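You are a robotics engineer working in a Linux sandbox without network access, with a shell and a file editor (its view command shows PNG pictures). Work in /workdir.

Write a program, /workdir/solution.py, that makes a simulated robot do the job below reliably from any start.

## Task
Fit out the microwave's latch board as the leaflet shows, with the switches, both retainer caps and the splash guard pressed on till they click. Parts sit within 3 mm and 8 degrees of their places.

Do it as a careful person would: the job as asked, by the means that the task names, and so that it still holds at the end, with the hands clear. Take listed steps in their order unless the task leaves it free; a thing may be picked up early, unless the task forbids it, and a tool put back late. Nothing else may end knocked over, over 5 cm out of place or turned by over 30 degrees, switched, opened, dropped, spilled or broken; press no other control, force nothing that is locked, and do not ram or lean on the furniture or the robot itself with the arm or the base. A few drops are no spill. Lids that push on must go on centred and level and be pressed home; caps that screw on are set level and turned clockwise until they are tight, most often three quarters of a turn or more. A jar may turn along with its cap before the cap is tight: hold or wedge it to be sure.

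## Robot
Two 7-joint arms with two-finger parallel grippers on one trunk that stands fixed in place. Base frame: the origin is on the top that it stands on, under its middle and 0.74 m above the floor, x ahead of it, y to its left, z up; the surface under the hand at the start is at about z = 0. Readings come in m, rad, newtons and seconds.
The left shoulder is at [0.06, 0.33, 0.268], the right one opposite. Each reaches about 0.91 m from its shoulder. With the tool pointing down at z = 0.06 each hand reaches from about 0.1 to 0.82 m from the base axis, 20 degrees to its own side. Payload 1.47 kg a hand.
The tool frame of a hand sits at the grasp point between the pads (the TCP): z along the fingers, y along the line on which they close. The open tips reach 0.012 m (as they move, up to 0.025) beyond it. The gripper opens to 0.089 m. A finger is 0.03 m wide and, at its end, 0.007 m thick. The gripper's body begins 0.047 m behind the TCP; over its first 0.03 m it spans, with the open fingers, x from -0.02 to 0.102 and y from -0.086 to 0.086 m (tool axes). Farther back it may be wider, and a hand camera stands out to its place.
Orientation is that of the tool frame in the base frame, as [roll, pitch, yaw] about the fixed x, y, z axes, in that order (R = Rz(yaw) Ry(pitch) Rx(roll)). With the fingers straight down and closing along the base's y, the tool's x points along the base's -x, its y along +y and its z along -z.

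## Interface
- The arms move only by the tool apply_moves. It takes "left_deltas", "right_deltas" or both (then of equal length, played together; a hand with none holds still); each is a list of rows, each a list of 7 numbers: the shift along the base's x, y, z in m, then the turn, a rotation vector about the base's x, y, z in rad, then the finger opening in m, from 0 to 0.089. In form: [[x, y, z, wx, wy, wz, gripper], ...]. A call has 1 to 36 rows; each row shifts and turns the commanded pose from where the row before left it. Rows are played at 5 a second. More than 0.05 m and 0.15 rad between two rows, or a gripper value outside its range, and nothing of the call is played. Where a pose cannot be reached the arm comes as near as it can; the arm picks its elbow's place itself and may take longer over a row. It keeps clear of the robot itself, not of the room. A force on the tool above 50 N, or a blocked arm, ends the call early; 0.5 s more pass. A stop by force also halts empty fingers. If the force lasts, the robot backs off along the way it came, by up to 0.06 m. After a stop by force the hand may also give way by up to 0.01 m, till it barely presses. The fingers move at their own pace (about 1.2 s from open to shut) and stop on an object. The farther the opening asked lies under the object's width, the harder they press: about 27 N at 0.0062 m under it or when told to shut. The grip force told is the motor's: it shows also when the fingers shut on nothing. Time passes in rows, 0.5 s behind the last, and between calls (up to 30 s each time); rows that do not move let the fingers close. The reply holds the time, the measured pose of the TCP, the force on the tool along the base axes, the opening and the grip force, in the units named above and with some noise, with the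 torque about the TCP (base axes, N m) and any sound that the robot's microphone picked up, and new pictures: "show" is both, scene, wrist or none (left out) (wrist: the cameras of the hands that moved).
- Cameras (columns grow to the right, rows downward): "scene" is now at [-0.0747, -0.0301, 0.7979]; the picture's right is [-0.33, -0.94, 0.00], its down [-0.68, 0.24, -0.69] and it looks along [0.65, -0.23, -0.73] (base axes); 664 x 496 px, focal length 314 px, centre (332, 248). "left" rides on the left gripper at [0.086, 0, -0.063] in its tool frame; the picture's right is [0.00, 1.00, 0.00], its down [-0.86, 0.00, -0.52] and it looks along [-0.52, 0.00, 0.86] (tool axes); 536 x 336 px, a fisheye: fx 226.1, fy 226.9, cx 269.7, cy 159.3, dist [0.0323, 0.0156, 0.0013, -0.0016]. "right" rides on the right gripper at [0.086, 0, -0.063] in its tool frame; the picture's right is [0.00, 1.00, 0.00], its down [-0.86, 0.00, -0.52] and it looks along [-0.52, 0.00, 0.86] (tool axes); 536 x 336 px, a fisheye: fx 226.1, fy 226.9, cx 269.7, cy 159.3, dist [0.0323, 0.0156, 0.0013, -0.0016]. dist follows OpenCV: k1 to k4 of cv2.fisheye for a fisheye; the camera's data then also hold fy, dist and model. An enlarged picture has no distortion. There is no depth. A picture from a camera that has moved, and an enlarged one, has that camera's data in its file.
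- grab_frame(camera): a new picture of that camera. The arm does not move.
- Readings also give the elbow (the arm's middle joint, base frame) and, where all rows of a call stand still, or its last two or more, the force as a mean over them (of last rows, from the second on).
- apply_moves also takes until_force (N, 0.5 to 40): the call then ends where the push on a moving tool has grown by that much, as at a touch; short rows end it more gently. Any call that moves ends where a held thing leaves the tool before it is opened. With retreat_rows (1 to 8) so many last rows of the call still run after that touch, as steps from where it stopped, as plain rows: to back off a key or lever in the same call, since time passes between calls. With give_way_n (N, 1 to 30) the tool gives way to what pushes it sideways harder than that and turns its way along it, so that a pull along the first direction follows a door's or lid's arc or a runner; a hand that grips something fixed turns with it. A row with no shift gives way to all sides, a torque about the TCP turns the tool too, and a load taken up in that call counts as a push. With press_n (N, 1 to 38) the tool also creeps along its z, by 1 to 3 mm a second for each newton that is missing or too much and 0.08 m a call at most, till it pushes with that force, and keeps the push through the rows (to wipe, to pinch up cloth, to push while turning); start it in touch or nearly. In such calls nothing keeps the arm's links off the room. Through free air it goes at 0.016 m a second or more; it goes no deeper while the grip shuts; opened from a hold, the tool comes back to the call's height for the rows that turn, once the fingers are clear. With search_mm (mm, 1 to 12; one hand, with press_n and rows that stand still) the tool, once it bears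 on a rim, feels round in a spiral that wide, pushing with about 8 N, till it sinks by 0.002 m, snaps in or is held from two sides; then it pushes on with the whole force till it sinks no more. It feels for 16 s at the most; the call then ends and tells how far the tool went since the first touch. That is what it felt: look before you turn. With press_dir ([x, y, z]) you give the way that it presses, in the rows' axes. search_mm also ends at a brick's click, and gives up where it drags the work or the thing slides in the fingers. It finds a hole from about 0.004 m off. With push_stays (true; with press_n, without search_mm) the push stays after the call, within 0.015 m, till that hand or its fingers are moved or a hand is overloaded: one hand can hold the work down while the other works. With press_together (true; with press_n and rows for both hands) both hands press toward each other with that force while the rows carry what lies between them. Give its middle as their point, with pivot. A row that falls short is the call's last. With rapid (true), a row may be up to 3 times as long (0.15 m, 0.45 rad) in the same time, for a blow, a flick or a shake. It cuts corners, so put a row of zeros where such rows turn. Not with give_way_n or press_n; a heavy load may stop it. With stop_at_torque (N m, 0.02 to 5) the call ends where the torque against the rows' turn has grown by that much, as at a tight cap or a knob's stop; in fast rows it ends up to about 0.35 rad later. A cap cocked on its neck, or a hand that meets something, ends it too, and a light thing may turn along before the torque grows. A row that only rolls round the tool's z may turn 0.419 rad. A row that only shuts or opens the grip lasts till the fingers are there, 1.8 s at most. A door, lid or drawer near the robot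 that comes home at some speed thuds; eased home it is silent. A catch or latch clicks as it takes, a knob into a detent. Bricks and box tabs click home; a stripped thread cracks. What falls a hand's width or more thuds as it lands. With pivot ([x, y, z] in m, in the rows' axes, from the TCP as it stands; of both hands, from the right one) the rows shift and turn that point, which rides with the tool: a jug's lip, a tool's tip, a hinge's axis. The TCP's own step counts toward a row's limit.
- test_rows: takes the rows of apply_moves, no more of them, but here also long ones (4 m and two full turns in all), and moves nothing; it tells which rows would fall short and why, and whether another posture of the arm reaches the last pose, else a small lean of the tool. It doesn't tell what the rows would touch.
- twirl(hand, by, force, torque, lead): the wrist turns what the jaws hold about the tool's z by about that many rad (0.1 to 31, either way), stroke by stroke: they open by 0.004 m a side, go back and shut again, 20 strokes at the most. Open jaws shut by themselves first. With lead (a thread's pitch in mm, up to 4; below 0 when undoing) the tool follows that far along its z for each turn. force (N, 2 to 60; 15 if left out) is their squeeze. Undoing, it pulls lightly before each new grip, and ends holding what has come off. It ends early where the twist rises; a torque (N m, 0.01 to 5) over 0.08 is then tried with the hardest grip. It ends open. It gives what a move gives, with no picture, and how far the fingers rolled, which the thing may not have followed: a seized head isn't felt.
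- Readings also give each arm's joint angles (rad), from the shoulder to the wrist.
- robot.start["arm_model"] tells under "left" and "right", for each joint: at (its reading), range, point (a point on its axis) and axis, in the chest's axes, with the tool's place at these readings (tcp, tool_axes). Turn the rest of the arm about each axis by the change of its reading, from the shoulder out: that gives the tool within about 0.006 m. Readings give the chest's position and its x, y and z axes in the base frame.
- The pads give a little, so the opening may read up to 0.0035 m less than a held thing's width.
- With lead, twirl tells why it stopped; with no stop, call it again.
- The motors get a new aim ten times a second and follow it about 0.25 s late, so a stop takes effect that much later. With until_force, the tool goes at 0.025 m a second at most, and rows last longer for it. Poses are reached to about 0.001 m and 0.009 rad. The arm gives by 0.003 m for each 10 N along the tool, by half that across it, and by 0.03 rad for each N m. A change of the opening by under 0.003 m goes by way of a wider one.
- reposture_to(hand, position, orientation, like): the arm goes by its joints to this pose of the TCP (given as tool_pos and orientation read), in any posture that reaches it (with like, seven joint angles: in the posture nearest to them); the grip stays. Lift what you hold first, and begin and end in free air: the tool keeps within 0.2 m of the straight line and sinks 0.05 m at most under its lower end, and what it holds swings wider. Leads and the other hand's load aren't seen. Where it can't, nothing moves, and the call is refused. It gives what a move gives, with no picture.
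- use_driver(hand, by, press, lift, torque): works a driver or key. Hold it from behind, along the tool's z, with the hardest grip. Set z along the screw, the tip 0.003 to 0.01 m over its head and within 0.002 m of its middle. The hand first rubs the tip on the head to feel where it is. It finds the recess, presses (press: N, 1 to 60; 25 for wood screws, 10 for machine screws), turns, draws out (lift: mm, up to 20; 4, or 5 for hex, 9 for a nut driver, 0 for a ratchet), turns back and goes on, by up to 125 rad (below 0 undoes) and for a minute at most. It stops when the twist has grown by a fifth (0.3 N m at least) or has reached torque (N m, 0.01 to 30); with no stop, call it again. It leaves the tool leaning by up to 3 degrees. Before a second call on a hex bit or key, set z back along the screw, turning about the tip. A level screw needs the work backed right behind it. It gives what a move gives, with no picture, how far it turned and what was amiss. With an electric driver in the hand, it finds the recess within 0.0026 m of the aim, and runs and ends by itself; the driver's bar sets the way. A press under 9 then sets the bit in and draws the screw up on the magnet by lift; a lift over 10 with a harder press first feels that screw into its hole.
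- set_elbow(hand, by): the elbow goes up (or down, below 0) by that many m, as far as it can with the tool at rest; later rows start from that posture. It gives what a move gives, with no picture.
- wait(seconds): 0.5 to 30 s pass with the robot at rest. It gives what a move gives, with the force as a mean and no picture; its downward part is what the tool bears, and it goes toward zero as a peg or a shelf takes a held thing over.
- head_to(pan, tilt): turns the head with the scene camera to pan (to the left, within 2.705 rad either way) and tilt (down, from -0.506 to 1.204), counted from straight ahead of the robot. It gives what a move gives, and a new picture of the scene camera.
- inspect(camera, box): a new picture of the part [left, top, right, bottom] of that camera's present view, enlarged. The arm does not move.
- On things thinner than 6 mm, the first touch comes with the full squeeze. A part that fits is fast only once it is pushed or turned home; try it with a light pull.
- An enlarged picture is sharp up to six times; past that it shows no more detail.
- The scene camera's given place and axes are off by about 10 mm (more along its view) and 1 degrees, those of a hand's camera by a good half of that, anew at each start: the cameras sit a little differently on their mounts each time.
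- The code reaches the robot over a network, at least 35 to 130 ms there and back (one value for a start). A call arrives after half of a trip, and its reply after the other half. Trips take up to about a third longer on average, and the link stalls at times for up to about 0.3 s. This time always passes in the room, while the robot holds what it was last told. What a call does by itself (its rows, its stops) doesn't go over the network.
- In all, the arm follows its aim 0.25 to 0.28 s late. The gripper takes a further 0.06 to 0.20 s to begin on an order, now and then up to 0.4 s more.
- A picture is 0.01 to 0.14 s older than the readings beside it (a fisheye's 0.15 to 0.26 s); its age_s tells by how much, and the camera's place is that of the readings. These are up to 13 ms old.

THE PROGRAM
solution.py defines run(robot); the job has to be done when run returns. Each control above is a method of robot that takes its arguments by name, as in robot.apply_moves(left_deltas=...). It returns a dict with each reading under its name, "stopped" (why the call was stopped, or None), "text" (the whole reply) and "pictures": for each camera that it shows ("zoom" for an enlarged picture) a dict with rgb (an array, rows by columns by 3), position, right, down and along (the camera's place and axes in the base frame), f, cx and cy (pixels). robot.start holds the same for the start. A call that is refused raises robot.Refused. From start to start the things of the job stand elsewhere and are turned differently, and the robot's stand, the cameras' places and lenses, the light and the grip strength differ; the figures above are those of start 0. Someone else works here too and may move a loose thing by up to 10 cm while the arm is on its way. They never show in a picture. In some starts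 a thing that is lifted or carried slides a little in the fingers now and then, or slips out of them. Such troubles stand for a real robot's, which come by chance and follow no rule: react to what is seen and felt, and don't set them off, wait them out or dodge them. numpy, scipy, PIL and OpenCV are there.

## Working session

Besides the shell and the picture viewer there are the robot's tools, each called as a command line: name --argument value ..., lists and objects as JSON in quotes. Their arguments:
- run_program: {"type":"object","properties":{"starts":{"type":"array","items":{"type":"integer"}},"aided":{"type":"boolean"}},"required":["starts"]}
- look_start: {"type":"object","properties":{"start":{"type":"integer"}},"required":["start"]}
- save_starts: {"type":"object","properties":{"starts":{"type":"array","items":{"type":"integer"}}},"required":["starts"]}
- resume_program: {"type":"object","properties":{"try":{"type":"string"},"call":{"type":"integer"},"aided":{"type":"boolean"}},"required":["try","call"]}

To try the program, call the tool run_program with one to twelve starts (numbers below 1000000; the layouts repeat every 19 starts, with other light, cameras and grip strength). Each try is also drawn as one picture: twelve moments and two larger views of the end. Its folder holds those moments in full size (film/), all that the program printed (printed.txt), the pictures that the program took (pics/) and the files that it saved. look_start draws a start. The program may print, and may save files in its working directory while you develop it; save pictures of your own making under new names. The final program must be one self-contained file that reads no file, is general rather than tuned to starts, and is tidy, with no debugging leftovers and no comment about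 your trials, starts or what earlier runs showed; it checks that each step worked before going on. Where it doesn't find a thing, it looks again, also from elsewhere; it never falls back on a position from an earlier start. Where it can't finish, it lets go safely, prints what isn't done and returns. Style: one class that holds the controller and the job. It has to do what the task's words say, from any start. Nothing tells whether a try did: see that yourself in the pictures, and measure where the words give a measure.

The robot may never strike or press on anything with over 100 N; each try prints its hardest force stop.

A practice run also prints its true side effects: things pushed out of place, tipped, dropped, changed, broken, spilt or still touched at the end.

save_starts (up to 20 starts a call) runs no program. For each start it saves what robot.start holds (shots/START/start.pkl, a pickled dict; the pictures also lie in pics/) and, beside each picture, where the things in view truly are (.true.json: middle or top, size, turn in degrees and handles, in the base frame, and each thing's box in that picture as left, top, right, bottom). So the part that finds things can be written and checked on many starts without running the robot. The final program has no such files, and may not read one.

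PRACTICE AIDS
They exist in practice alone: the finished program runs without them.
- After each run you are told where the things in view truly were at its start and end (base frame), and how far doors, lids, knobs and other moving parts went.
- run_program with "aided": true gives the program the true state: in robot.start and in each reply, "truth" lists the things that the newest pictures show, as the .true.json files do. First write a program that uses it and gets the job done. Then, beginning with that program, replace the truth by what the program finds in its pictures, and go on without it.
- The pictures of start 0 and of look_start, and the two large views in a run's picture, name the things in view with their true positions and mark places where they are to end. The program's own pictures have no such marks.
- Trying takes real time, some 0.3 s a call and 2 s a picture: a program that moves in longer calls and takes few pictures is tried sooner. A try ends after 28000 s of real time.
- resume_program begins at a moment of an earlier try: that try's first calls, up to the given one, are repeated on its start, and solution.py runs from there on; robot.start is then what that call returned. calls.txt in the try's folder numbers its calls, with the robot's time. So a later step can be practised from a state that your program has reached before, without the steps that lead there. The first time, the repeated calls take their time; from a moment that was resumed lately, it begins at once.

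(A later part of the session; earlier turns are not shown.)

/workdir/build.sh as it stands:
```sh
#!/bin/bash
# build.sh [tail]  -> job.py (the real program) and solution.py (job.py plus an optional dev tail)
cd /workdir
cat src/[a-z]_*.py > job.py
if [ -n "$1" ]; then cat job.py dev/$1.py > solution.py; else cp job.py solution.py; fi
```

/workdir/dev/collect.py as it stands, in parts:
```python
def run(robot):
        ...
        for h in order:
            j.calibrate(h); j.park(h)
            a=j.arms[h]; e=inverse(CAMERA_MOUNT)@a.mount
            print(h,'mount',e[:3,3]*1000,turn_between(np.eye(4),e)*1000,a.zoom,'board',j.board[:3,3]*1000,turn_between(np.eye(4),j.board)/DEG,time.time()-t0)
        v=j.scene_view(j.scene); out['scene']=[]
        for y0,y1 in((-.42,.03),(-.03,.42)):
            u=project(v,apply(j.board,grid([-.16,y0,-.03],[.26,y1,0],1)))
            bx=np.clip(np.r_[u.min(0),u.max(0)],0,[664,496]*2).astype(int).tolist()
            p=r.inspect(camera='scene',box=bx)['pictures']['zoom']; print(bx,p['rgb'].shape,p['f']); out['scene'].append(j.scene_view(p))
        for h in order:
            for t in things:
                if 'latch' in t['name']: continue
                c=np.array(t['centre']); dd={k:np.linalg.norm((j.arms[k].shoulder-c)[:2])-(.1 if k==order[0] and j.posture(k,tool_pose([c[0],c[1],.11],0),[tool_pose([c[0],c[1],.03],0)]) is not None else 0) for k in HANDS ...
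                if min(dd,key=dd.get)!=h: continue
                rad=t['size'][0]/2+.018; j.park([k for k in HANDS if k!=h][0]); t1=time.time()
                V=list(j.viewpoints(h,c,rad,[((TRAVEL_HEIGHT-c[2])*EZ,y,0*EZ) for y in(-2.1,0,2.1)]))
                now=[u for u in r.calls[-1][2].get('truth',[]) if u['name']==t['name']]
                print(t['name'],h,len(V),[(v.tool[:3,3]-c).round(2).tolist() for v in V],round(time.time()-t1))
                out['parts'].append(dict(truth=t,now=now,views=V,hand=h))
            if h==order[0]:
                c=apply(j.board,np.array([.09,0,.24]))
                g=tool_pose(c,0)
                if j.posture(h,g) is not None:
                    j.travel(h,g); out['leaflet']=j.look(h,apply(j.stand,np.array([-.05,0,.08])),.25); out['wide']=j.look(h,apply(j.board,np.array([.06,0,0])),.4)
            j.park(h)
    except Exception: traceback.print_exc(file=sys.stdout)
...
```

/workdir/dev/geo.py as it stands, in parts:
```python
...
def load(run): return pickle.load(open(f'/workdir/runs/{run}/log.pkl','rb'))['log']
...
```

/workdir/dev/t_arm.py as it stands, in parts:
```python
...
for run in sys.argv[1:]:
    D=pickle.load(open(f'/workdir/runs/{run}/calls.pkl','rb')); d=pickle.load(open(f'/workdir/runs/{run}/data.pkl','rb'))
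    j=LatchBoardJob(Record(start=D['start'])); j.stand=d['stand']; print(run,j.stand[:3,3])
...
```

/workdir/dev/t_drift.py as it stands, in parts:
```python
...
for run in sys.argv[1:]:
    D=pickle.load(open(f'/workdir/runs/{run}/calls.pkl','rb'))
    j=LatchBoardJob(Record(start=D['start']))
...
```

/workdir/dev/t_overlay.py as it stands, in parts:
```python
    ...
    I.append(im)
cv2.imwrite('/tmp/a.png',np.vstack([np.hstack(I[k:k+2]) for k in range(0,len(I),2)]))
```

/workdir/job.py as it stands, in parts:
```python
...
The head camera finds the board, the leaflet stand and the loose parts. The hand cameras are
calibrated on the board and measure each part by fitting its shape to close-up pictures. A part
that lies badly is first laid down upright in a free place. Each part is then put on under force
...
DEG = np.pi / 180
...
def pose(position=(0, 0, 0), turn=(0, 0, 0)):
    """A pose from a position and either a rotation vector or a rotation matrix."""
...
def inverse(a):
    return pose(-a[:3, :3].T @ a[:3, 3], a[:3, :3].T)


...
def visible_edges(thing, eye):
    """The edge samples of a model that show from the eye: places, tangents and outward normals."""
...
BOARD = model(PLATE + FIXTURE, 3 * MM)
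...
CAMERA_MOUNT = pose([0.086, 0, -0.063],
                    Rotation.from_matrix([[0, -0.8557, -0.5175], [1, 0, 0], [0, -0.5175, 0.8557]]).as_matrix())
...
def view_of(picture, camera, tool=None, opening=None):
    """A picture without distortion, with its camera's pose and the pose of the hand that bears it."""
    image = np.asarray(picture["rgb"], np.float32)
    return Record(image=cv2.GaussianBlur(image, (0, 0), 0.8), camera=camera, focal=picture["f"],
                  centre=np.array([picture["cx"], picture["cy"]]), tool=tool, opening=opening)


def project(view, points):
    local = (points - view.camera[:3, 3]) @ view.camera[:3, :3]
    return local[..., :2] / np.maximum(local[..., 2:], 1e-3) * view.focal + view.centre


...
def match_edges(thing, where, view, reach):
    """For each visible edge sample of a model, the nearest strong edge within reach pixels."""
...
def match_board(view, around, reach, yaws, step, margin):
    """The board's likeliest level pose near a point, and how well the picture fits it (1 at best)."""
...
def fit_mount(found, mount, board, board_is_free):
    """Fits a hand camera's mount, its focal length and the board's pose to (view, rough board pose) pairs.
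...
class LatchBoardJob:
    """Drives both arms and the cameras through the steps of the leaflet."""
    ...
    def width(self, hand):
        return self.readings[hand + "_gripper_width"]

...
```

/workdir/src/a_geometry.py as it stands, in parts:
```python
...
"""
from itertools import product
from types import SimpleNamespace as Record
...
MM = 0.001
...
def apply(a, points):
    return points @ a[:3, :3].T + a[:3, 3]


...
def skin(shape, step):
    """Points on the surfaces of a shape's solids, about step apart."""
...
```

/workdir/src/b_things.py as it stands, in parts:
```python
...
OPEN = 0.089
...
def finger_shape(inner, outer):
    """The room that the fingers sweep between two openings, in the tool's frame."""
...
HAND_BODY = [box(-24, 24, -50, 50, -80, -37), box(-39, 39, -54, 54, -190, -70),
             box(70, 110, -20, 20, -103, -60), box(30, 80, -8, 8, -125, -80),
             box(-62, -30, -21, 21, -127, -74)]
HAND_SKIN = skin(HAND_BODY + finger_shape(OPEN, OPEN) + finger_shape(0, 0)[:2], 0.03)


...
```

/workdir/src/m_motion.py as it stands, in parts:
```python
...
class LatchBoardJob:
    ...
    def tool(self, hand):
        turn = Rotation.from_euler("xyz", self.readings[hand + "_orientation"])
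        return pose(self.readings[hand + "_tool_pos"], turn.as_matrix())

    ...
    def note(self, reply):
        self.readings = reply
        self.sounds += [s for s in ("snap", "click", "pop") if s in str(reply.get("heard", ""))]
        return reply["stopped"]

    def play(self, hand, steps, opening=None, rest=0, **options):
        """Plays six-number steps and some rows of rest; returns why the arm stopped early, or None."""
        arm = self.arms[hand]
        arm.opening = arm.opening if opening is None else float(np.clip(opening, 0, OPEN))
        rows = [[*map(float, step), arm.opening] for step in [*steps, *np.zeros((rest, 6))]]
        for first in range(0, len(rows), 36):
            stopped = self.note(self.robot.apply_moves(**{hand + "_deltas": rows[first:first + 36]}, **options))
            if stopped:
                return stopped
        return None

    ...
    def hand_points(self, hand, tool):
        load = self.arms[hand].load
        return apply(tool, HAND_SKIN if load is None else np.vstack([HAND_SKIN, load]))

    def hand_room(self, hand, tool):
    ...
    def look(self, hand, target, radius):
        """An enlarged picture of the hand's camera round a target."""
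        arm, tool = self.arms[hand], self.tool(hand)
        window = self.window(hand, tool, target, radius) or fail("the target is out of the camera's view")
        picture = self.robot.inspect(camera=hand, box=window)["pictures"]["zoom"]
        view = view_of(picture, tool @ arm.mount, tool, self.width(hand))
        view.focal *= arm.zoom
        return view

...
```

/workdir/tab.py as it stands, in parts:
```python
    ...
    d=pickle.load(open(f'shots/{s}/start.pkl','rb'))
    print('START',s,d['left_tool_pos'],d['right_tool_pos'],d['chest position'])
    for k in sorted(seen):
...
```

```bash
cd /workdir; python3 - <<'E'
s=open('src/b_things.py').read()
s=s.replace('''HAND_SKIN = skin(HAND_BODY + finger_shape(OPEN, OPEN) + finger_shape(0, 0)[:2], 0.03)
''','''

@lru_cache
def hand_skin(opening_mm):
    """Points on the hand, with the room that its fingers take up to that opening."""
    return skin(HAND_BODY + finger_shape(0, opening_mm * MM), 0.03)
''')
open('src/b_things.py','w').write(s)
s=open('src/a_geometry.py').read()
s=s.replace("from itertools import product","from functools import lru_cache\nfrom itertools import product")
open('src/a_geometry.py','w').write(s)
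s=open('src/m_motion.py').read()
s=s.replace('''        load = self.arms[hand].load
        return apply(tool, HAND_SKIN if load is None else np.vstack([HAND_SKIN, load]))
''','''        arm = self.arms[hand]
        points = hand_skin(round(arm.opening / MM))
        return apply(tool, points if arm.load is None else np.vstack([points, arm.load]))
''')
open('src/m_motion.py','w').write(s)
s=open('dev/collect.py').read()
s=s.replace("print(t['name'],h,len(V),[(v.tool[:3,3]-c).round(2).tolist() for v in V],round(time.time()-t1))","len(V)<3 and print(t['name'],h,len(V))").replace(" print(bx,p['rgb'].shape,p['f']);","")
s=s.replace("if min(dd,key=dd.get)!=h: continue","if 'hand' not in t: t['hand']=min(dd,key=dd.get)\n                if t['hand']!=h: continue")
open('dev/collect.py','w').write(s)
E
./build.sh collect
```

```text
(no output)
```

run_program --starts '[0,1,2,3,4,12]' --aided true

```text
start 0: the program ran to its end; ended at 116 s after 76 calls; force stops 0; side effects: none; picture: runs/014_start0/film.png
truly, at the start (base frame, m): yellow switch lever middle [0.513, -0.346, 0.013], turned 127.0 degrees; green switch lever middle [0.533, 0.094, 0.017], turned -178.0 degrees; black door switch middle [0.604, -0.098, 0.005], turned 47.0 degrees; red door switch middle [0.458, -0.271, 0.017], turned -44.0 degrees; blue door switch middle [0.417, 0.18, 0.005], turned -8.0 degrees; black retainer cap middle [0.605, 0.034, 0.006], turned 104.0 degrees; black retainer cap middle [0.455, 0.048, 0.018], turned 106.0 degrees; splash guard middle [0.496, -0.09, 0.026], turned -84.0 degrees; latch leaflet middle [0.224, -0.234, 0.133], turned 89.0 degrees; latch board middle [0.402, -0.11, 0.03], turned 90.0 degrees; latch job board middle [0.45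, -0.11, 0.006], turned 90.0 degrees
truly, at the end (base frame, m): yellow switch lever middle [0.513, -0.346, 0.013], turned 127.0 degrees; green switch lever middle [0.533, 0.094, 0.017], turned -178.0 degrees; black door switch middle [0.604, -0.098, 0.005], turned 47.0 degrees; red door switch middle [0.458, -0.271, 0.017], turned -44.0 degrees; blue door switch middle [0.417, 0.18, 0.005], turned -8.0 degrees; black retainer cap middle [0.605, 0.034, 0.006], turned 104.0 degrees; black retainer cap middle [0.455, 0.048, 0.018], turned 106.0 degrees; splash guard middle [0.496, -0.09, 0.026], turned -84.0 degrees; latch leaflet middle [0.224, -0.234, 0.133], turned 89.0 degrees; blue work t-shirt middle [0.339, 0.821, 0.016]
right mount [-1.88  1.34  1.52] [-1.16  0.98 -0.78] 1.0001354156304103 board [ 401.83 -110.48   29.91] [0.   0.   0.15] 35.46325755119324
left mount [ 1.36 -2.86 -3.96] [9.58 1.35 3.  ] 0.9996571313701862 board [ 401.83 -110.45   29.91] [0.   0.   0.15] 55.712345361709595
time 185.75718665122986 115.9 76

start 1: the program ran to its end; ended at 118 s after 76 calls; force stops 0; side effects: none; picture: runs/014_start1/film.png
truly, at the start (base frame, m): yellow switch lever middle [0.575, 0.003, 0.005], turned -39.0 degrees; green switch lever middle [0.457, 0.127, 0.017], turned 106.0 degrees; black door switch middle [0.432, -0.081, 0.017], turned -79.0 degrees; red door switch middle [0.458, -0.231, 0.005], turned -143.0 degrees; blue door switch middle [0.496, 0.294, 0.005], turned 71.0 degrees; black retainer cap middle [0.293, 0.258, 0.018], turned -59.0 degrees; black retainer cap middle [0.368, 0.322, 0.006], turned -165.0 degrees; splash guard middle [0.539, 0.0, 0.011], turned -91.0 degrees; latch board middle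 [0.352, 0.04, 0.03], turned 90.0 degrees; latch leaflet middle [0.163, -0.003, 0.133], turned 92.0 degrees; latch job board middle [0.4, 0.04, 0.006], turned 90.0 degrees
truly, at the end (base frame, m): yellow switch lever middle [0.575, 0.003, 0.005], turned -39.0 degrees; green switch lever middle [0.457, 0.127, 0.017], turned 106.0 degrees; black door switch middle [0.432, -0.081, 0.017], turned -79.0 degrees; red door switch middle [0.458, -0.231, 0.005], turned -143.0 degrees; blue door switch middle [0.496, 0.294, 0.005], turned 71.0 degrees; black retainer cap middle [0.293, 0.258, 0.018], turned -59.0 degrees; black retainer cap middle [0.368, 0.322, 0.006], turned -165.0 degrees; splash guard middle [0.539, 0.0, 0.011], turned -91.0 degrees
left mount [ 1.66  2.5  -0.27] [ 1.31 -1.07  3.83] 1.0003197376359023 board [352.04  40.04  29.91] [-0.    0.   -0.12] 40.10696601867676
right mount [-0.24 -4.9   9.64] [-5.54  6.62  5.88] 1.0002052858975927 board [352.06  40.03  29.91] [-0.    0.   -0.12] 60.027454137802124
time 191.7922558784485 118.2 76

start 2: the program ran to its end; ended at 116 s after 77 calls; force stops 0; side effects: none; picture: runs/014_start2/film.png
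truly, at the start (base frame, m): yellow switch lever middle [0.429, -0.504, 0.005], turned -82.0 degrees; green switch lever middle [0.5, -0.103, 0.017], turned 105.0 degrees; black door switch middle [0.602, -0.327, 0.005], turned 166.0 degrees; red door switch middle [0.605, -0.404, 0.005], turned 9.0 degrees; blue door switch middle [0.304, -0.045, 0.005], turned 85.0 degrees; black retainer cap middle [0.604, -0.027, 0.006], turned 131.0 degrees; black retainer cap middle [0.536, 0.01, 0.018], turned -21.0 degrees; splash guard middle [0.552, -0.223, 0.021], turned 145.0 degrees; latch leaflet middle [0.224, -0.291, 0.133], turned 90.0 degrees; latch board middle [0.402, -0.21, 0.03], turned 90.0 degrees; latch job board middle [0.45, -0.21, 0.006], turned 90.0 degrees
truly, at the end (base frame, m): yellow switch lever middle [0.429, -0.504, 0.005], turned -82.0 degrees; green switch lever middle [0.5, -0.103, 0.017], turned 105.0 degrees; black door switch middle [0.602, -0.327, 0.005], turned 166.0 degrees; red door switch middle [0.605, -0.404, 0.005], turned 9.0 degrees; blue door switch middle [0.304, -0.045, 0.005], turned 85.0 degrees; black retainer cap middle [0.604, -0.027, 0.006], turned 131.0 degrees; black retainer cap middle [0.536, 0.01, 0.018], turned -21.0 degrees; splash guard middle [0.552, -0.223, 0.021], turned 145.0 degrees; latch leaflet middle [0.224, -0.291, 0.133], turned 90.0 degrees; blue work t-shirt middle [0.339, 0.721, 0.016]; latch board middle [0.402, -0.21, 0.03], turned 90.0 degrees; latch job board middle [0.45, -0.21, 0.006], turned 90.0 degrees
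right mount [ 0.37 -2.97  2.69] [-6.63 -4.47  6.8 ] 0.9999809315616419 board [ 401.88 -209.88   29.93] [ 0. -0. -0.] 36.0226354598999
left mount [4.1 5.2 2.4] [-0.69  3.02 -1.22] 1.0000238915850819 board [ 401.88 -209.91   29.93] [ 0. -0. -0.] 57.52615928649902
time 185.72007298469543 115.7 77

start 3: the program ran to its end; ended at 109 s after 76 calls; force stops 0; side effects: none; picture: runs/014_start3/film.png
truly, at the start (base frame, m): yellow switch lever middle [0.309, -0.111, 0.017], turned -177.0 degrees; green switch lever middle [0.3, 0.357, 0.005], turned 127.0 degrees; black door switch middle [0.571, 0.014, 0.005], turned 88.0 degrees; red door switch middle [0.538, 0.176, 0.005], turned 73.0 degrees; blue door switch middle [0.277, 0.245, 0.009], turned 68.0 degrees; black retainer cap middle [0.484, 0.235, 0.018], turned 175.0 degrees; black retainer cap middle [0.535, 0.29, 0.006], turned 66.0 degrees; splash guard middle [0.465, 0.04, 0.026], turned 90.0 degrees; latch board middle [0.352, 0.04, 0.03], turned 90.0 degrees; latch leaflet middle [0.162, -0.002, 0.133], turned 91.0 degrees; latch job board middle [0.4, 0.04, 0.006], turned 90.0 degrees
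truly, at the end (base frame, m): yellow switch lever middle [0.309, -0.111, 0.017], turned -177.0 degrees; green switch lever middle [0.3, 0.357, 0.005], turned 127.0 degrees; black door switch middle [0.571, 0.014, 0.005], turned 88.0 degrees; red door switch middle [0.538, 0.176, 0.005], turned 73.0 degrees; blue door switch middle [0.277, 0.245, 0.009], turned 68.0 degrees; black retainer cap middle [0.484, 0.235, 0.018], turned 175.0 degrees; black retainer cap middle [0.535, 0.29, 0.006], turned 66.0 degrees; splash guard middle [0.465, 0.04, 0.026], turned 90.0 degrees
left mount [ 6.76 -8.46 -1.89] [ 9.91 -1.06  2.24] 1.000110567428062 board [352.26  39.95  29.85] [-0.    0.    0.24] 36.916030168533325
right mount [-2.51  3.22 12.82] [ 5.16 -0.8  -1.37] 1.0003517062680778 board [352.22  40.    29.85] [-0.    0.    0.24] 55.12839961051941
time 177.89493989944458 109.0 76

start 4: the program ran to its end; ended at 118 s after 75 calls; force stops 0; side effects: none; picture: runs/014_start4/film.png
truly, at the start (base frame, m): yellow switch lever middle [0.33, -0.028, 0.017], turned 90.0 degrees; green switch lever middle [0.515, 0.418, 0.005], turned -147.0 degrees; black door switch middle [0.408, -0.015, 0.017], turned 34.0 degrees; red door switch middle [0.557, 0.247, 0.005], turned -64.0 degrees; blue door switch middle [0.28, 0.44, 0.005], turned -137.0 degrees; black retainer cap middle [0.247, 0.291, 0.006], turned 75.0 degrees; black retainer cap middle [0.551, 0.047, 0.006], turned -124.0 degrees; splash guard middle [0.465, 0.14, 0.026], turned 90.0 degrees; latch board middle [0.352, 0.14, 0.03], turned 90.0 degrees; latch job board middle [0.4, 0.14, 0.006], turned 90.0 degrees; latch leaflet middle [0.159, 0.02, 0.133], turned 90.0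 degrees
truly, at the end (base frame, m): yellow switch lever middle [0.33, -0.028, 0.017], turned 90.0 degrees; green switch lever middle [0.515, 0.418, 0.005], turned -147.0 degrees; black door switch middle [0.408, -0.015, 0.017], turned 34.0 degrees; red door switch middle [0.557, 0.247, 0.005], turned -64.0 degrees; blue door switch middle [0.28, 0.44, 0.005], turned -137.0 degrees; black retainer cap middle [0.247, 0.291, 0.006], turned 75.0 degrees; black retainer cap middle [0.551, 0.047, 0.006], turned -124.0 degrees; splash guard middle [0.465, 0.14, 0.026], turned 90.0 degrees
left mount [-0.19  6.02 -0.34] [ 2.19 11.34 -0.69] 0.9998348954347156 board [352.04 140.08  29.79] [-0.01 -0.   -0.01] 36.92806124687195
right mount [ -1.27  -1.05 -10.66] [-2.44 -5.26 -4.58] 0.9998806220275953 board [352.   140.1   29.79] [-0.01 -0.   -0.01] 63.32428479194641
time 183.48562359809875 117.5 75

start 12: the program ran to its end; ended at 110 s after 76 calls; force stops 0; side effects: none; picture: runs/014_start12/film.png
truly, at the start (base frame, m): yellow switch lever middle [0.544, -0.018, 0.005], turned 82.0 degrees; green switch lever middle [0.339, 0.337, 0.017], turned -11.0 degrees; black door switch middle [0.464, -0.1, 0.009], turned -177.0 degrees; red door switch middle [0.443, 0.068, 0.017], turned -97.0 degrees; blue door switch middle [0.538, 0.389, 0.005], turned -56.0 degrees; black retainer cap middle [0.459, 0.024, 0.018], turned 93.0 degrees; black retainer cap middle [0.554, 0.08, 0.006], turned 179.0 degrees; splash guard middle [0.553, 0.228, 0.012], turned 111.0 degrees; latch job board middle [0.4, 0.14, 0.006], turned 90.0 degrees; latch board middle [0.352, 0.14, 0.03], turned 90.0 degrees; latch leaflet middle [0.166, -0.017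, 0.133], turned 88.0 degrees
truly, at the end (base frame, m): yellow switch lever middle [0.544, -0.018, 0.005], turned 82.0 degrees; green switch lever middle [0.339, 0.337, 0.017], turned -11.0 degrees; black door switch middle [0.464, -0.1, 0.009], turned -177.0 degrees; red door switch middle [0.443, 0.068, 0.017], turned -97.0 degrees; blue door switch middle [0.538, 0.389, 0.005], turned -56.0 degrees; black retainer cap middle [0.459, 0.024, 0.018], turned 93.0 degrees; splash guard middle [0.553, 0.228, 0.012], turned 111.0 degrees
left mount [-2.59 -4.46  1.06] [-0.35 -1.52 -0.44] 1.0000941801234458 board [352.33 139.95  30.07] [-0.   -0.    0.08] 34.840611934661865
right mount [ 0.53  4.45 13.09] [ 7.11 21.95 12.43] 1.000100848530527 board [352.22 139.93  30.07] [-0.   -0.    0.08] 55.06108641624451
time 187.08772921562195 109.9 76
```

```bash
cd /workdir; python3 - <<'E'
s=open('src/m_motion.py').read()
s=s.replace('''        arm, tool = self.arms[hand], self.tool(hand)
        window =''','''        self.note(self.robot.wait(seconds=0.5))
        arm, tool = self.arms[hand], self.tool(hand)
        window =''')
open('src/m_motion.py','w').write(s)
E
./build.sh collect
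```

```text
(no output)
```

run_program --starts '[5,6,7,8,9,10,13,14,16,17]' --aided true

```text
start 5: the program ran to its end; ended at 150 s after 110 calls; force stops 0; side effects: none; picture: runs/015_start5/film.png
truly, at the start (base frame, m): yellow switch lever middle [0.434, -0.14, 0.017], turned 1.0 degrees; green switch lever middle [0.562, 0.066, 0.005], turned -15.0 degrees; black door switch middle [0.571, -0.055, 0.005], turned -98.0 degrees; red door switch middle [0.54, -0.237, 0.005], turned 14.0 degrees; blue door switch middle [0.365, 0.337, 0.005], turned 133.0 degrees; black retainer cap middle [0.459, -0.046, 0.018], turned 124.0 degrees; black retainer cap middle [0.393, 0.286, 0.006], turned 147.0 degrees; splash guard middle [0.51, 0.207, 0.021], turned -128.0 degrees; latch board middle [0.352, 0.04, 0.03], turned 90.0 degrees; latch job board middle [0.4, 0.04, 0.006], turned 90.0 degrees; latch leaflet middle [0.169, -0.02, 0.133], turned 88.0 degrees
truly, at the end (base frame, m): yellow switch lever middle [0.434, -0.14, 0.017], turned 1.0 degrees; green switch lever middle [0.562, 0.066, 0.005], turned -15.0 degrees; black door switch middle [0.571, -0.055, 0.005], turned -98.0 degrees; red door switch middle [0.54, -0.237, 0.005], turned 14.0 degrees; blue door switch middle [0.365, 0.337, 0.005], turned 133.0 degrees; black retainer cap middle [0.459, -0.046, 0.018], turned 124.0 degrees; black retainer cap middle [0.393, 0.286, 0.006], turned 147.0 degrees; splash guard middle [0.51, 0.207, 0.021], turned -128.0 degrees
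left mount [ 4.73 -5.32  1.14] [ 2.84  7.35 -0.48] 1.000185341403689 board [352.03  40.    30.01] [-0.    0.   -0.05] 36.36001420021057
right mount [ 0.57 -0.08  8.03] [-4.1  -4.   -5.06] 1.0002136738079335 board [352.01  39.99  30.01] [-0.    0.   -0.05] 56.22539401054382
time 185.0583839416504 150.0 110

start 6: the program ran to its end; ended at 152 s after 110 calls; force stops 0; side effects: none; picture: runs/015_start6/film.png
truly, at the start (base frame, m): yellow switch lever middle [0.558, -0.247, 0.017], turned -13.0 degrees; green switch lever middle [0.345, 0.187, 0.005], turned 126.0 degrees; black door switch middle [0.61, -0.298, 0.005], turned -131.0 degrees; red door switch middle [0.543, -0.072, 0.017], turned -142.0 degrees; blue door switch middle [0.569, 0.002, 0.013], turned 159.0 degrees; black retainer cap middle [0.587, 0.088, 0.006], turned 94.0 degrees; black retainer cap middle [0.456, 0.171, 0.006], turned 93.0 degrees; splash guard middle [0.595, -0.127, 0.014], turned 94.0 degrees; latch board middle [0.402, -0.11, 0.03], turned 90.0 degrees; latch leaflet middle [0.223, -0.148, 0.133], turned 91.0 degrees; latch job board middle [0.45, -0.11, 0.006], turned 90.0 degrees
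truly, at the end (base frame, m): yellow switch lever middle [0.558, -0.247, 0.017], turned -13.0 degrees; green switch lever middle [0.345, 0.187, 0.005], turned 126.0 degrees; black door switch middle [0.61, -0.298, 0.005], turned -131.0 degrees; red door switch middle [0.543, -0.072, 0.017], turned -142.0 degrees; blue door switch middle [0.569, 0.002, 0.013], turned 159.0 degrees; black retainer cap middle [0.587, 0.088, 0.006], turned 94.0 degrees; black retainer cap middle [0.456, 0.171, 0.006], turned 93.0 degrees; splash guard middle [0.595, -0.127, 0.014], turned 94.0 degrees; blue work t-shirt middle [0.339, 0.821, 0.016]; latch leaflet middle [0.223, -0.148, 0.133], turned 91.0 degrees
right mount [-1.74 -1.85 -1.01] [-3.34 -5.15  3.35] 0.9996627563615752 board [ 401.89 -110.11   29.96] [ 0.   -0.   -0.18] 36.32296109199524
left mount [ 3.92  2.42 -3.24] [-2.71  9.86 -7.21] 0.9999980646255641 board [ 401.87 -110.09   29.96] [ 0.   -0.   -0.18] 57.69056534767151
time 188.77220058441162 151.9 110

start 7: the program ran to its end; ended at 157 s after 110 calls; force stops 0; side effects: none; picture: runs/015_start7/film.png
truly, at the start (base frame, m): yellow switch lever middle [0.571, 0.1, 0.005], turned -57.0 degrees; green switch lever middle [0.507, 0.299, 0.011], turned -103.0 degrees; black door switch middle [0.363, -0.257, 0.005], turned 148.0 degrees; red door switch middle [0.462, 0.038, 0.017], turned -122.0 degrees; blue door switch middle [0.368, 0.332, 0.005], turned -12.0 degrees; black retainer cap middle [0.56, 0.153, 0.006], turned -99.0 degrees; black retainer cap middle [0.541, 0.198, 0.006], turned -55.0 degrees; splash guard middle [0.531, -0.187, 0.014], turned -98.0 degrees; latch board middle [0.352, 0.04, 0.03], turned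 90.0 degrees; latch job board middle [0.4, 0.04, 0.006], turned 90.0 degrees; latch leaflet middle [0.168, 0.004, 0.133], turned 91.0 degrees
truly, at the end (base frame, m): yellow switch lever middle [0.571, 0.1, 0.005], turned -57.0 degrees; green switch lever middle [0.507, 0.299, 0.011], turned -103.0 degrees; black door switch middle [0.363, -0.257, 0.005], turned 148.0 degrees; red door switch middle [0.462, 0.038, 0.017], turned -122.0 degrees; blue door switch middle [0.368, 0.332, 0.005], turned -12.0 degrees; splash guard middle [0.531, -0.187, 0.014], turned -98.0 degrees
left mount [-1.61  3.24  0.7 ] [ 2.2   3.86 -3.87] 1.0001363626165112 board [351.91  39.87  30.04] [-0.  -0.   0.1] 36.87695550918579
right mount [-2.41 -4.32 -5.79] [ 6.07  3.49 -5.11] 1.000066647123222 board [351.95  39.9   30.04] [-0.  -0.   0.1] 53.03405547142029
time 188.62910056114197 157.3 110

start 8: the program ran to its end; ended at 153 s after 110 calls; force stops 0; side effects: none; picture: runs/015_start8/film.png
truly, at the start (base frame, m): yellow switch lever middle [0.506, -0.073, 0.017], turned -153.0 degrees; green switch lever middle [0.296, 0.348, 0.005], turned 97.0 degrees; black door switch middle [0.507, 0.015, 0.017], turned 79.0 degrees; red door switch middle [0.351, -0.285, 0.005], turned 149.0 degrees; blue door switch middle [0.52, 0.07, 0.005], turned -95.0 degrees; black retainer cap middle [0.558, 0.138, 0.006], turned 18.0 degrees; black retainer cap middle [0.451, 0.065, 0.018], turned -116.0 degrees; splash guard middle [0.562, 0.019, 0.014], turned 93.0 degrees; latch board middle [0.352, 0.04, 0.03], turned 90.0 degrees; latch job board middle [0.4, 0.04, 0.006], turned 90.0 degrees; latch leaflet middle [0.158, -0.005, 0.133], turned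 90.0 degrees
truly, at the end (base frame, m): yellow switch lever middle [0.506, -0.073, 0.017], turned -153.0 degrees; green switch lever middle [0.296, 0.348, 0.005], turned 97.0 degrees; black door switch middle [0.507, 0.015, 0.017], turned 79.0 degrees; red door switch middle [0.351, -0.285, 0.005], turned 149.0 degrees; blue door switch middle [0.52, 0.07, 0.005], turned -95.0 degrees; black retainer cap middle [0.558, 0.138, 0.006], turned 18.0 degrees; black retainer cap middle [0.451, 0.065, 0.018], turned -116.0 degrees; splash guard middle [0.562, 0.019, 0.014], turned 93.0 degrees
left mount [-4.78 -1.72 -6.54] [ 0.09 -0.55 -5.77] 1.0001155038575191 board [352.07  40.07  30.01] [-0.   -0.   -0.06] 39.15946984291077
right mount [ 1.58  7.01 -3.33] [-4.23  1.94  5.15] 0.9998770905098147 board [352.09  40.09  30.  ] [-0.   -0.   -0.06] 56.50678730010986
time 183.18914365768433 152.5 110

start 9: the program ran to its end; ended at 148 s after 110 calls; force stops 0; side effects: none; picture: runs/015_start9/film.png
truly, at the start (base frame, m): yellow switch lever middle [0.54, -0.307, 0.017], turned -96.0 degrees; green switch lever middle [0.583, -0.115, 0.012], turned -178.0 degrees; black door switch middle [0.547, -0.248, 0.017], turned 154.0 degrees; red door switch middle [0.535, -0.385, 0.005], turned 71.0 degrees; blue door switch middle [0.35, 0.133, 0.01], turned -124.0 degrees; black retainer cap middle [0.448, 0.099, 0.018], turned 46.0 degrees; black retainer cap middle [0.61, 0.15, 0.006], turned -34.0 degrees; splash guard middle [0.515, -0.11, 0.026], turned 90.0 degrees; latch leaflet middle [0.221, -0.256, 0.133], turned 92.0 degrees; latch board middle [0.402, -0.11, 0.03], turned 90.0 degrees; latch job board middle [0.45,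 -0.11, 0.006], turned 90.0 degrees
truly, at the end (base frame, m): yellow switch lever middle [0.54, -0.307, 0.017], turned -96.0 degrees; green switch lever middle [0.583, -0.115, 0.012], turned -178.0 degrees; black door switch middle [0.547, -0.248, 0.017], turned 154.0 degrees; red door switch middle [0.535, -0.385, 0.005], turned 71.0 degrees; blue door switch middle [0.35, 0.133, 0.01], turned -124.0 degrees; black retainer cap middle [0.448, 0.099, 0.018], turned 46.0 degrees; black retainer cap middle [0.61, 0.15, 0.006], turned -34.0 degrees; splash guard middle [0.515, -0.11, 0.026], turned 90.0 degrees; latch leaflet middle [0.221, -0.256, 0.133], turned 92.0 degrees; blue work t-shirt middle [0.339, 0.821, 0.016]
right mount [ 4.24 -4.15  7.67] [-2.94  5.49  6.46] 1.0003841405239142 board [ 402.01 -110.02   29.99] [ 0.    0.   -0.02] 37.12207579612732
left mount [-2.25  3.23 14.27] [-3.64  4.4  -1.32] 1.000238804091519 board [ 401.97 -110.03   29.99] [ 0.    0.   -0.02] 55.771843671798706
time 185.44256687164307 147.7 110

start 10: the program ran to its end; ended at 144 s after 110 calls; force stops 0; side effects: none; picture: runs/015_start10/film.png
truly, at the start (base frame, m): yellow switch lever middle [0.395, -0.109, 0.017], turned 160.0 degrees; green switch lever middle [0.427, 0.148, 0.017], turned -88.0 degrees; black door switch middle [0.441, -0.273, 0.005], turned -96.0 degrees; red door switch middle [0.548, 0.159, 0.005], turned 127.0 degrees; blue door switch middle [0.428, 0.271, 0.013], turned 131.0 degrees; black retainer cap middle [0.518, -0.017, 0.006], turned -10.0 degrees; black retainer cap middle [0.557, -0.008, 0.006], turned -4.0 degrees; splash guard middle [0.466, 0.04, 0.026], turned 90.0 degrees; latch board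 middle [0.352, 0.04, 0.03], turned 90.0 degrees; latch job board middle [0.4, 0.04, 0.006], turned 90.0 degrees; latch leaflet middle [0.169, -0.002, 0.133], turned 92.0 degrees
truly, at the end (base frame, m): yellow switch lever middle [0.395, -0.109, 0.017], turned 160.0 degrees; green switch lever middle [0.427, 0.148, 0.017], turned -88.0 degrees; black door switch middle [0.441, -0.273, 0.005], turned -96.0 degrees; red door switch middle [0.548, 0.159, 0.005], turned 127.0 degrees; blue door switch middle [0.428, 0.271, 0.013], turned 131.0 degrees; black retainer cap middle [0.518, -0.017, 0.006], turned -10.0 degrees; black retainer cap middle [0.557, -0.008, 0.006], turned -4.0 degrees; splash guard middle [0.466, 0.04, 0.026], turned 90.0 degrees
left mount [ 3.11  6.9  -2.49] [ 2.25 -4.73 10.92] 0.9998062430933309 board [352.49  39.05  29.99] [ 0.  -0.  -0.6] 36.542617321014404
right mount [ 4.31  4.65 -4.23] [ 9.26  3.52 23.56] 1.0000001451554419 board [352.32  39.13  29.98] [ 0.  -0.  -0.6] 54.5786669254303
time 178.3266954421997 144.1 110

start 13: the program ran to its end; ended at 147 s after 110 calls; force stops 0; side effects: none; picture: runs/015_start13/film.png
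truly, at the start (base frame, m): yellow switch lever middle [0.58, -0.032, 0.007], turned -57.0 degrees; green switch lever middle [0.6, 0.095, 0.005], turned -135.0 degrees; black door switch middle [0.585, -0.207, 0.005], turned 110.0 degrees; red door switch middle [0.534, -0.4, 0.005], turned -117.0 degrees; blue door switch middle [0.496, 0.07, 0.017], turned 33.0 degrees; black retainer cap middle [0.427, 0.142, 0.006], turned 163.0 degrees; black retainer cap middle [0.352, 0.097, 0.018], turned -123.0 degrees; splash guard middle [0.515, -0.11, 0.026], turned 90.0 degrees; latch leaflet middle [0.219, -0.175, 0.133], turned 89.0 degrees; latch board middle [0.402, -0.11, 0.03], turned 90.0 degrees; latch job board middle [0.45, -0.11, 0.006], turned 90.0 degrees
truly, at the end (base frame, m): yellow switch lever middle [0.58, -0.032, 0.007], turned -57.0 degrees; green switch lever middle [0.6, 0.095, 0.005], turned -135.0 degrees; black door switch middle [0.585, -0.207, 0.005], turned 110.0 degrees; red door switch middle [0.534, -0.4, 0.005], turned -117.0 degrees; blue door switch middle [0.496, 0.07, 0.017], turned 33.0 degrees; black retainer cap middle [0.427, 0.142, 0.006], turned 163.0 degrees; black retainer cap middle [0.352, 0.097, 0.018], turned -123.0 degrees; splash guard middle [0.515, -0.11, 0.026], turned 90.0 degrees; latch leaflet middle [0.219, -0.175, 0.133], turned 89.0 degrees; blue work t-shirt middle [0.339, 0.821, 0.016]
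right mount [-2.73  2.52  5.27] [ 9.33 -5.24  0.53] 1.0000323509065716 board [ 402.06 -109.95   30.15] [ 0.    0.   -0.15] 33.93699383735657
left mount [ 1.22 -6.09  2.71] [-0.46  0.66  0.43] 1.000122480984982 board [ 402.03 -109.96   30.16] [ 0.    0.   -0.15] 54.65252423286438
time 181.69951677322388 146.6 110

start 14: the program ran to its end; ended at 152 s after 110 calls; force stops 0; side effects: none; picture: runs/015_start14/film.png
truly, at the start (base frame, m): yellow switch lever middle [0.526, 0.032, 0.017], turned -172.0 degrees; green switch lever middle [0.453, 0.352, 0.005], turned 154.0 degrees; black door switch middle [0.44, -0.147, 0.017], turned -123.0 degrees; red door switch middle [0.463, -0.077, 0.017], turned -67.0 degrees; blue door switch middle [0.557, 0.183, 0.005], turned -52.0 degrees; black retainer cap middle [0.564, -0.036, 0.006], turned 59.0 degrees; black retainer cap middle [0.309, 0.279, 0.006], turned 91.0 degrees; splash guard middle [0.504, 0.173, 0.026], turned 90.0 degrees; latch job board middle [0.4, 0.04, 0.006], turned 90.0 degrees; latch board middle [0.352, 0.04, 0.03], turned 90.0 degrees; latch leaflet middle [0.17, -0.006, 0.133], turned 89.0 degrees
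truly, at the end (base frame, m): yellow switch lever middle [0.526, 0.032, 0.017], turned -172.0 degrees; green switch lever middle [0.453, 0.352, 0.005], turned 154.0 degrees; black door switch middle [0.44, -0.147, 0.017], turned -123.0 degrees; red door switch middle [0.463, -0.077, 0.017], turned -67.0 degrees; blue door switch middle [0.557, 0.183, 0.005], turned -52.0 degrees; black retainer cap middle [0.564, -0.036, 0.006], turned 59.0 degrees; black retainer cap middle [0.309, 0.279, 0.006], turned 91.0 degrees; splash guard middle [0.504, 0.173, 0.026], turned 90.0 degrees
left mount [-2.13  4.07  3.28] [-3.24  4.47 -1.72] 1.0002528885014488 board [351.86  39.95  29.9 ] [-0.   -0.   -0.07] 33.47417902946472
right mount [-7.05  3.57 -0.07] [  6.48  -1.23 -10.8 ] 1.0001757341089503 board [351.87  39.95  29.9 ] [-0.   -0.   -0.07] 49.489285707473755
time 178.93919968605042 152.2 110

start 16: the program ran to its end; ended at 146 s after 110 calls; force stops 0; side effects: none; picture: runs/015_start16/film.png
truly, at the start (base frame, m): yellow switch lever middle [0.564, -0.297, 0.015], turned -177.0 degrees; green switch lever middle [0.599, -0.003, 0.005], turned 120.0 degrees; black door switch middle [0.462, -0.495, 0.005], turned -24.0 degrees; red door switch middle [0.36, -0.392, 0.017], turned 146.0 degrees; blue door switch middle [0.362, 0.089, 0.005], turned 98.0 degrees; black retainer cap middle [0.623, -0.296, 0.006], turned 26.0 degrees; black retainer cap middle [0.517, -0.226, 0.018], turned -33.0 degrees; splash guard middle [0.577, -0.167, 0.014], turned -107.0 degrees; latch board middle [0.402, -0.21, 0.03], turned 90.0 degrees; latch job board middle [0.45, -0.21, 0.006], turned 90.0 degrees; latch leaflet middle [0.222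, -0.324, 0.133], turned 92.0 degrees
truly, at the end (base frame, m): yellow switch lever middle [0.564, -0.297, 0.015], turned -177.0 degrees; green switch lever middle [0.599, -0.003, 0.005], turned 120.0 degrees; black door switch middle [0.462, -0.495, 0.005], turned -24.0 degrees; red door switch middle [0.36, -0.392, 0.017], turned 146.0 degrees; blue door switch middle [0.362, 0.089, 0.005], turned 98.0 degrees; black retainer cap middle [0.623, -0.296, 0.006], turned 26.0 degrees; black retainer cap middle [0.517, -0.226, 0.018], turned -33.0 degrees; splash guard middle [0.577, -0.167, 0.014], turned -107.0 degrees; latch leaflet middle [0.222, -0.324, 0.133], turned 92.0 degrees; blue work t-shirt middle [0.339, 0.721, 0.016]; latch board middle [0.402, -0.21, 0.03], turned 90.0 degrees; latch job board middle [0.45, -0.21, 0.006], turned 90.0 degrees
right mount [-1.45  1.54 -6.46] [-9.19 -6.3   7.68] 0.9997462148876455 board [ 401.94 -209.99   29.99] [ 0.   -0.   -0.07] 34.81447219848633
left mount [-0.01  3.74  3.71] [-33.87  -9.68   0.83] 0.9997920590203621 board [ 401.91 -210.01   29.99] [ 0.   -0.   -0.07] 53.49544620513916
time 178.88723349571228 146.5 110

start 17: the program ran to its end; ended at 145 s after 109 calls; force stops 0; side effects: none; picture: runs/015_start17/film.png
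truly, at the start (base frame, m): yellow switch lever middle [0.57, -0.413, 0.017], turned -157.0 degrees; green switch lever middle [0.507, -0.213, 0.017], turned 35.0 degrees; black door switch middle [0.356, -0.442, 0.013], turned -96.0 degrees; red door switch middle [0.509, -0.119, 0.017], turned 37.0 degrees; blue door switch middle [0.308, 0.043, 0.005], turned -125.0 degrees; black retainer cap middle [0.62, -0.227, 0.006], turned 134.0 degrees; black retainer cap middle [0.549, -0.146, 0.018], turned -1.0 degrees; splash guard middle [0.608, -0.054, 0.014], turned 82.0 degrees; latch leaflet middle [0.22, -0.302, 0.133], turned 91.0 degrees; latch board middle [0.402, -0.21, 0.03], turned 90.0 degrees; latch job board middle [0.45, -0.21, 0.006], turned 90.0 degrees
truly, at the end (base frame, m): yellow switch lever middle [0.57, -0.413, 0.017], turned -157.0 degrees; green switch lever middle [0.507, -0.213, 0.017], turned 35.0 degrees; black door switch middle [0.356, -0.442, 0.013], turned -96.0 degrees; red door switch middle [0.509, -0.119, 0.017], turned 37.0 degrees; blue door switch middle [0.308, 0.043, 0.005], turned -125.0 degrees; black retainer cap middle [0.62, -0.227, 0.006], turned 134.0 degrees; black retainer cap middle [0.549, -0.146, 0.018], turned -1.0 degrees; splash guard middle [0.608, -0.054, 0.014], turned 82.0 degrees; latch leaflet middle [0.22, -0.302, 0.133], turned 91.0 degrees; blue work t-shirt middle [0.339, 0.721, 0.016]; latch board middle [0.402, -0.21, 0.03], turned 90.0 degrees; latch job board middle [0.45, -0.21, 0.006], turned 90.0 degrees
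right mount [-3.91  7.11 -0.68] [15.07  1.57 -4.74] 1.0003181837585087 board [ 402.03 -210.02   29.95] [ 0.    0.   -0.11] 35.03226709365845
left mount [ 0.14  3.76 -0.98] [-7.49  4.29  3.59] 1.0000624293992957 board [ 402.02 -210.04   29.95] [ 0.    0.   -0.11] 52.457446575164795
time 176.21130061149597 144.8 109
```

```bash
cd /workdir; cat > dev/d.py <<'E'
import sys; sys.path.insert(0,'/workdir')
from job import *
import pickle,glob,time,json
np.set_printoptions(precision=2,suppress=True,linewidth=220)
RUNS={int(r.split('start')[-1]):r for r in sorted(glob.glob('/workdir/runs/01[45]_start*'))}
def data(s):
    d=pickle.load(open(RUNS[s]+'/data.pkl','rb'))
    for v in d.get('scene',[])+[v for p in d['parts'] for v in p['views']]+[d[k] for k in('leaflet','wide') if k in d]: v.image=v.image.astype('f4')
    return d
def rawviews(run):
    D=pickle.load(open(run+'/calls.pkl','rb')); j=LatchBoardJob(Record(start=D['start'])); V=[]
    for name,k,o in D['calls']:
        if 'left_tool_pos' in o: j.readings=o
        if name=='inspect' and k['camera']!='scene':
            h=k['camera']; t=j.tool(h); v=view_of(o['pictures']['zoom'],t@CAMERA_MOUNT,t,j.width(h)); v.hand=h; V.append(v)
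    return V
def img(v,sc=1,gain=1): return cv2.resize(np.clip(v.image[...,::-1]*gain,0,255).astype('u1'),None,fx=sc,fy=sc,interpolation=cv2.INTER_CUBIC if sc>1 else cv2.INTER_AREA)
def dots(im,uv,sc=1,col=(0,255,0),r=.5):
    for a in uv: cv2.circle(im,tuple(np.round(((a+.5)*sc-.5)*16).astype(int).tolist()),int(16*r),col,-1,cv2.LINE_AA,4)
    return im
def draw(v,thing,X,sc=1,gain=1,im=None,col=(0,255,0)):
    e=visible_edges(thing,apply(inverse(X),v.camera[:3,3])); return dots(img(v,sc,gain) if im is None else im,project(v,apply(X,e.place)),sc,col)
def label(im,t): cv2.putText(im,str(t),(2,12),0,.45,(0,255,255),1); return im
def tile(I,cols,out='/tmp/a.png'):
    H=max(i.shape[0] for i in I); W=max(i.shape[1] for i in I)
    I=[np.pad(i,((0,H-i.shape[0]),(0,W-i.shape[1]),(0,0))) for i in I]
    while len(I)%cols: I.append(I[0]*0)
    cv2.imwrite(out,np.vstack([np.hstack(I[k:k+cols]) for k in range(0,len(I),cols)]))
def show(X): return np.r_[X[:3,3]*1000,Rotation.from_matrix(X[:3,:3]).as_euler('xyz',degrees=True)].round(1)
def trueboard(d): return pose([t for t in d['things'] if t['name']=='latch board'][0]['centre'])
E
cat > dev/t_cal.py <<'E'
from d import *
s=int(sys.argv[1]); d=data(s); V=rawviews(RUNS[s]); V=V[:5] if len(sys.argv)<3 else V[5:8]; B=trueboard(d); B0=B@pose([.01,-.01,0],[0,0,.02]) if len(V)==5 else B
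F=[(v,*match_board(v,B0[:3,3],.045,np.arange(-5,5.1)*DEG,MM,.006)) for v in V]
for v,sc,w in F: print(sc,show(w))
m,z,b,miss=fit_mount([(v,w) for v,sc,w in F],CAMERA_MOUNT,B0,len(V)==5); print(show(inverse(CAMERA_MOUNT)@m),show(b),miss)
I=[]
for v in V:
    k=match_edges(BOARD,b,v,3); im=draw(v,BOARD,b,1.25); dots(im,k.hit[abs(k.miss)>1],1.25,(0,0,255)); I.append(im); print(np.percentile(abs(k.miss),[50,75,90]))
tile(I,3)
E
cd dev; python3 t_cal.py 10
```

```text
0.8041455149650574 [356.  34.  30.   0.   0.   0.]
0.8067818880081177 [356.  31.  30.   0.   0.   0.]
0.7685688138008118 [359.  35.  30.   0.   0.   0.]
0.7249499559402466 [357.3  50.8  30.    0.    0.    2. ]
0.8190657496452332 [352.3  47.2  30.    0.    0.   -1. ]
[ 2.6  6.  -2.5 -0.1 -0.2  0.8] [352.4  39.1  30.    0.   -0.   -0.6] 0.8983739513129751
[1.29 1.9  2.55]
[1.2  2.1  3.36]
[0.97 1.66 2.59]
[1.08 2.18 2.86]
[0.74 1.56 2.46]
```

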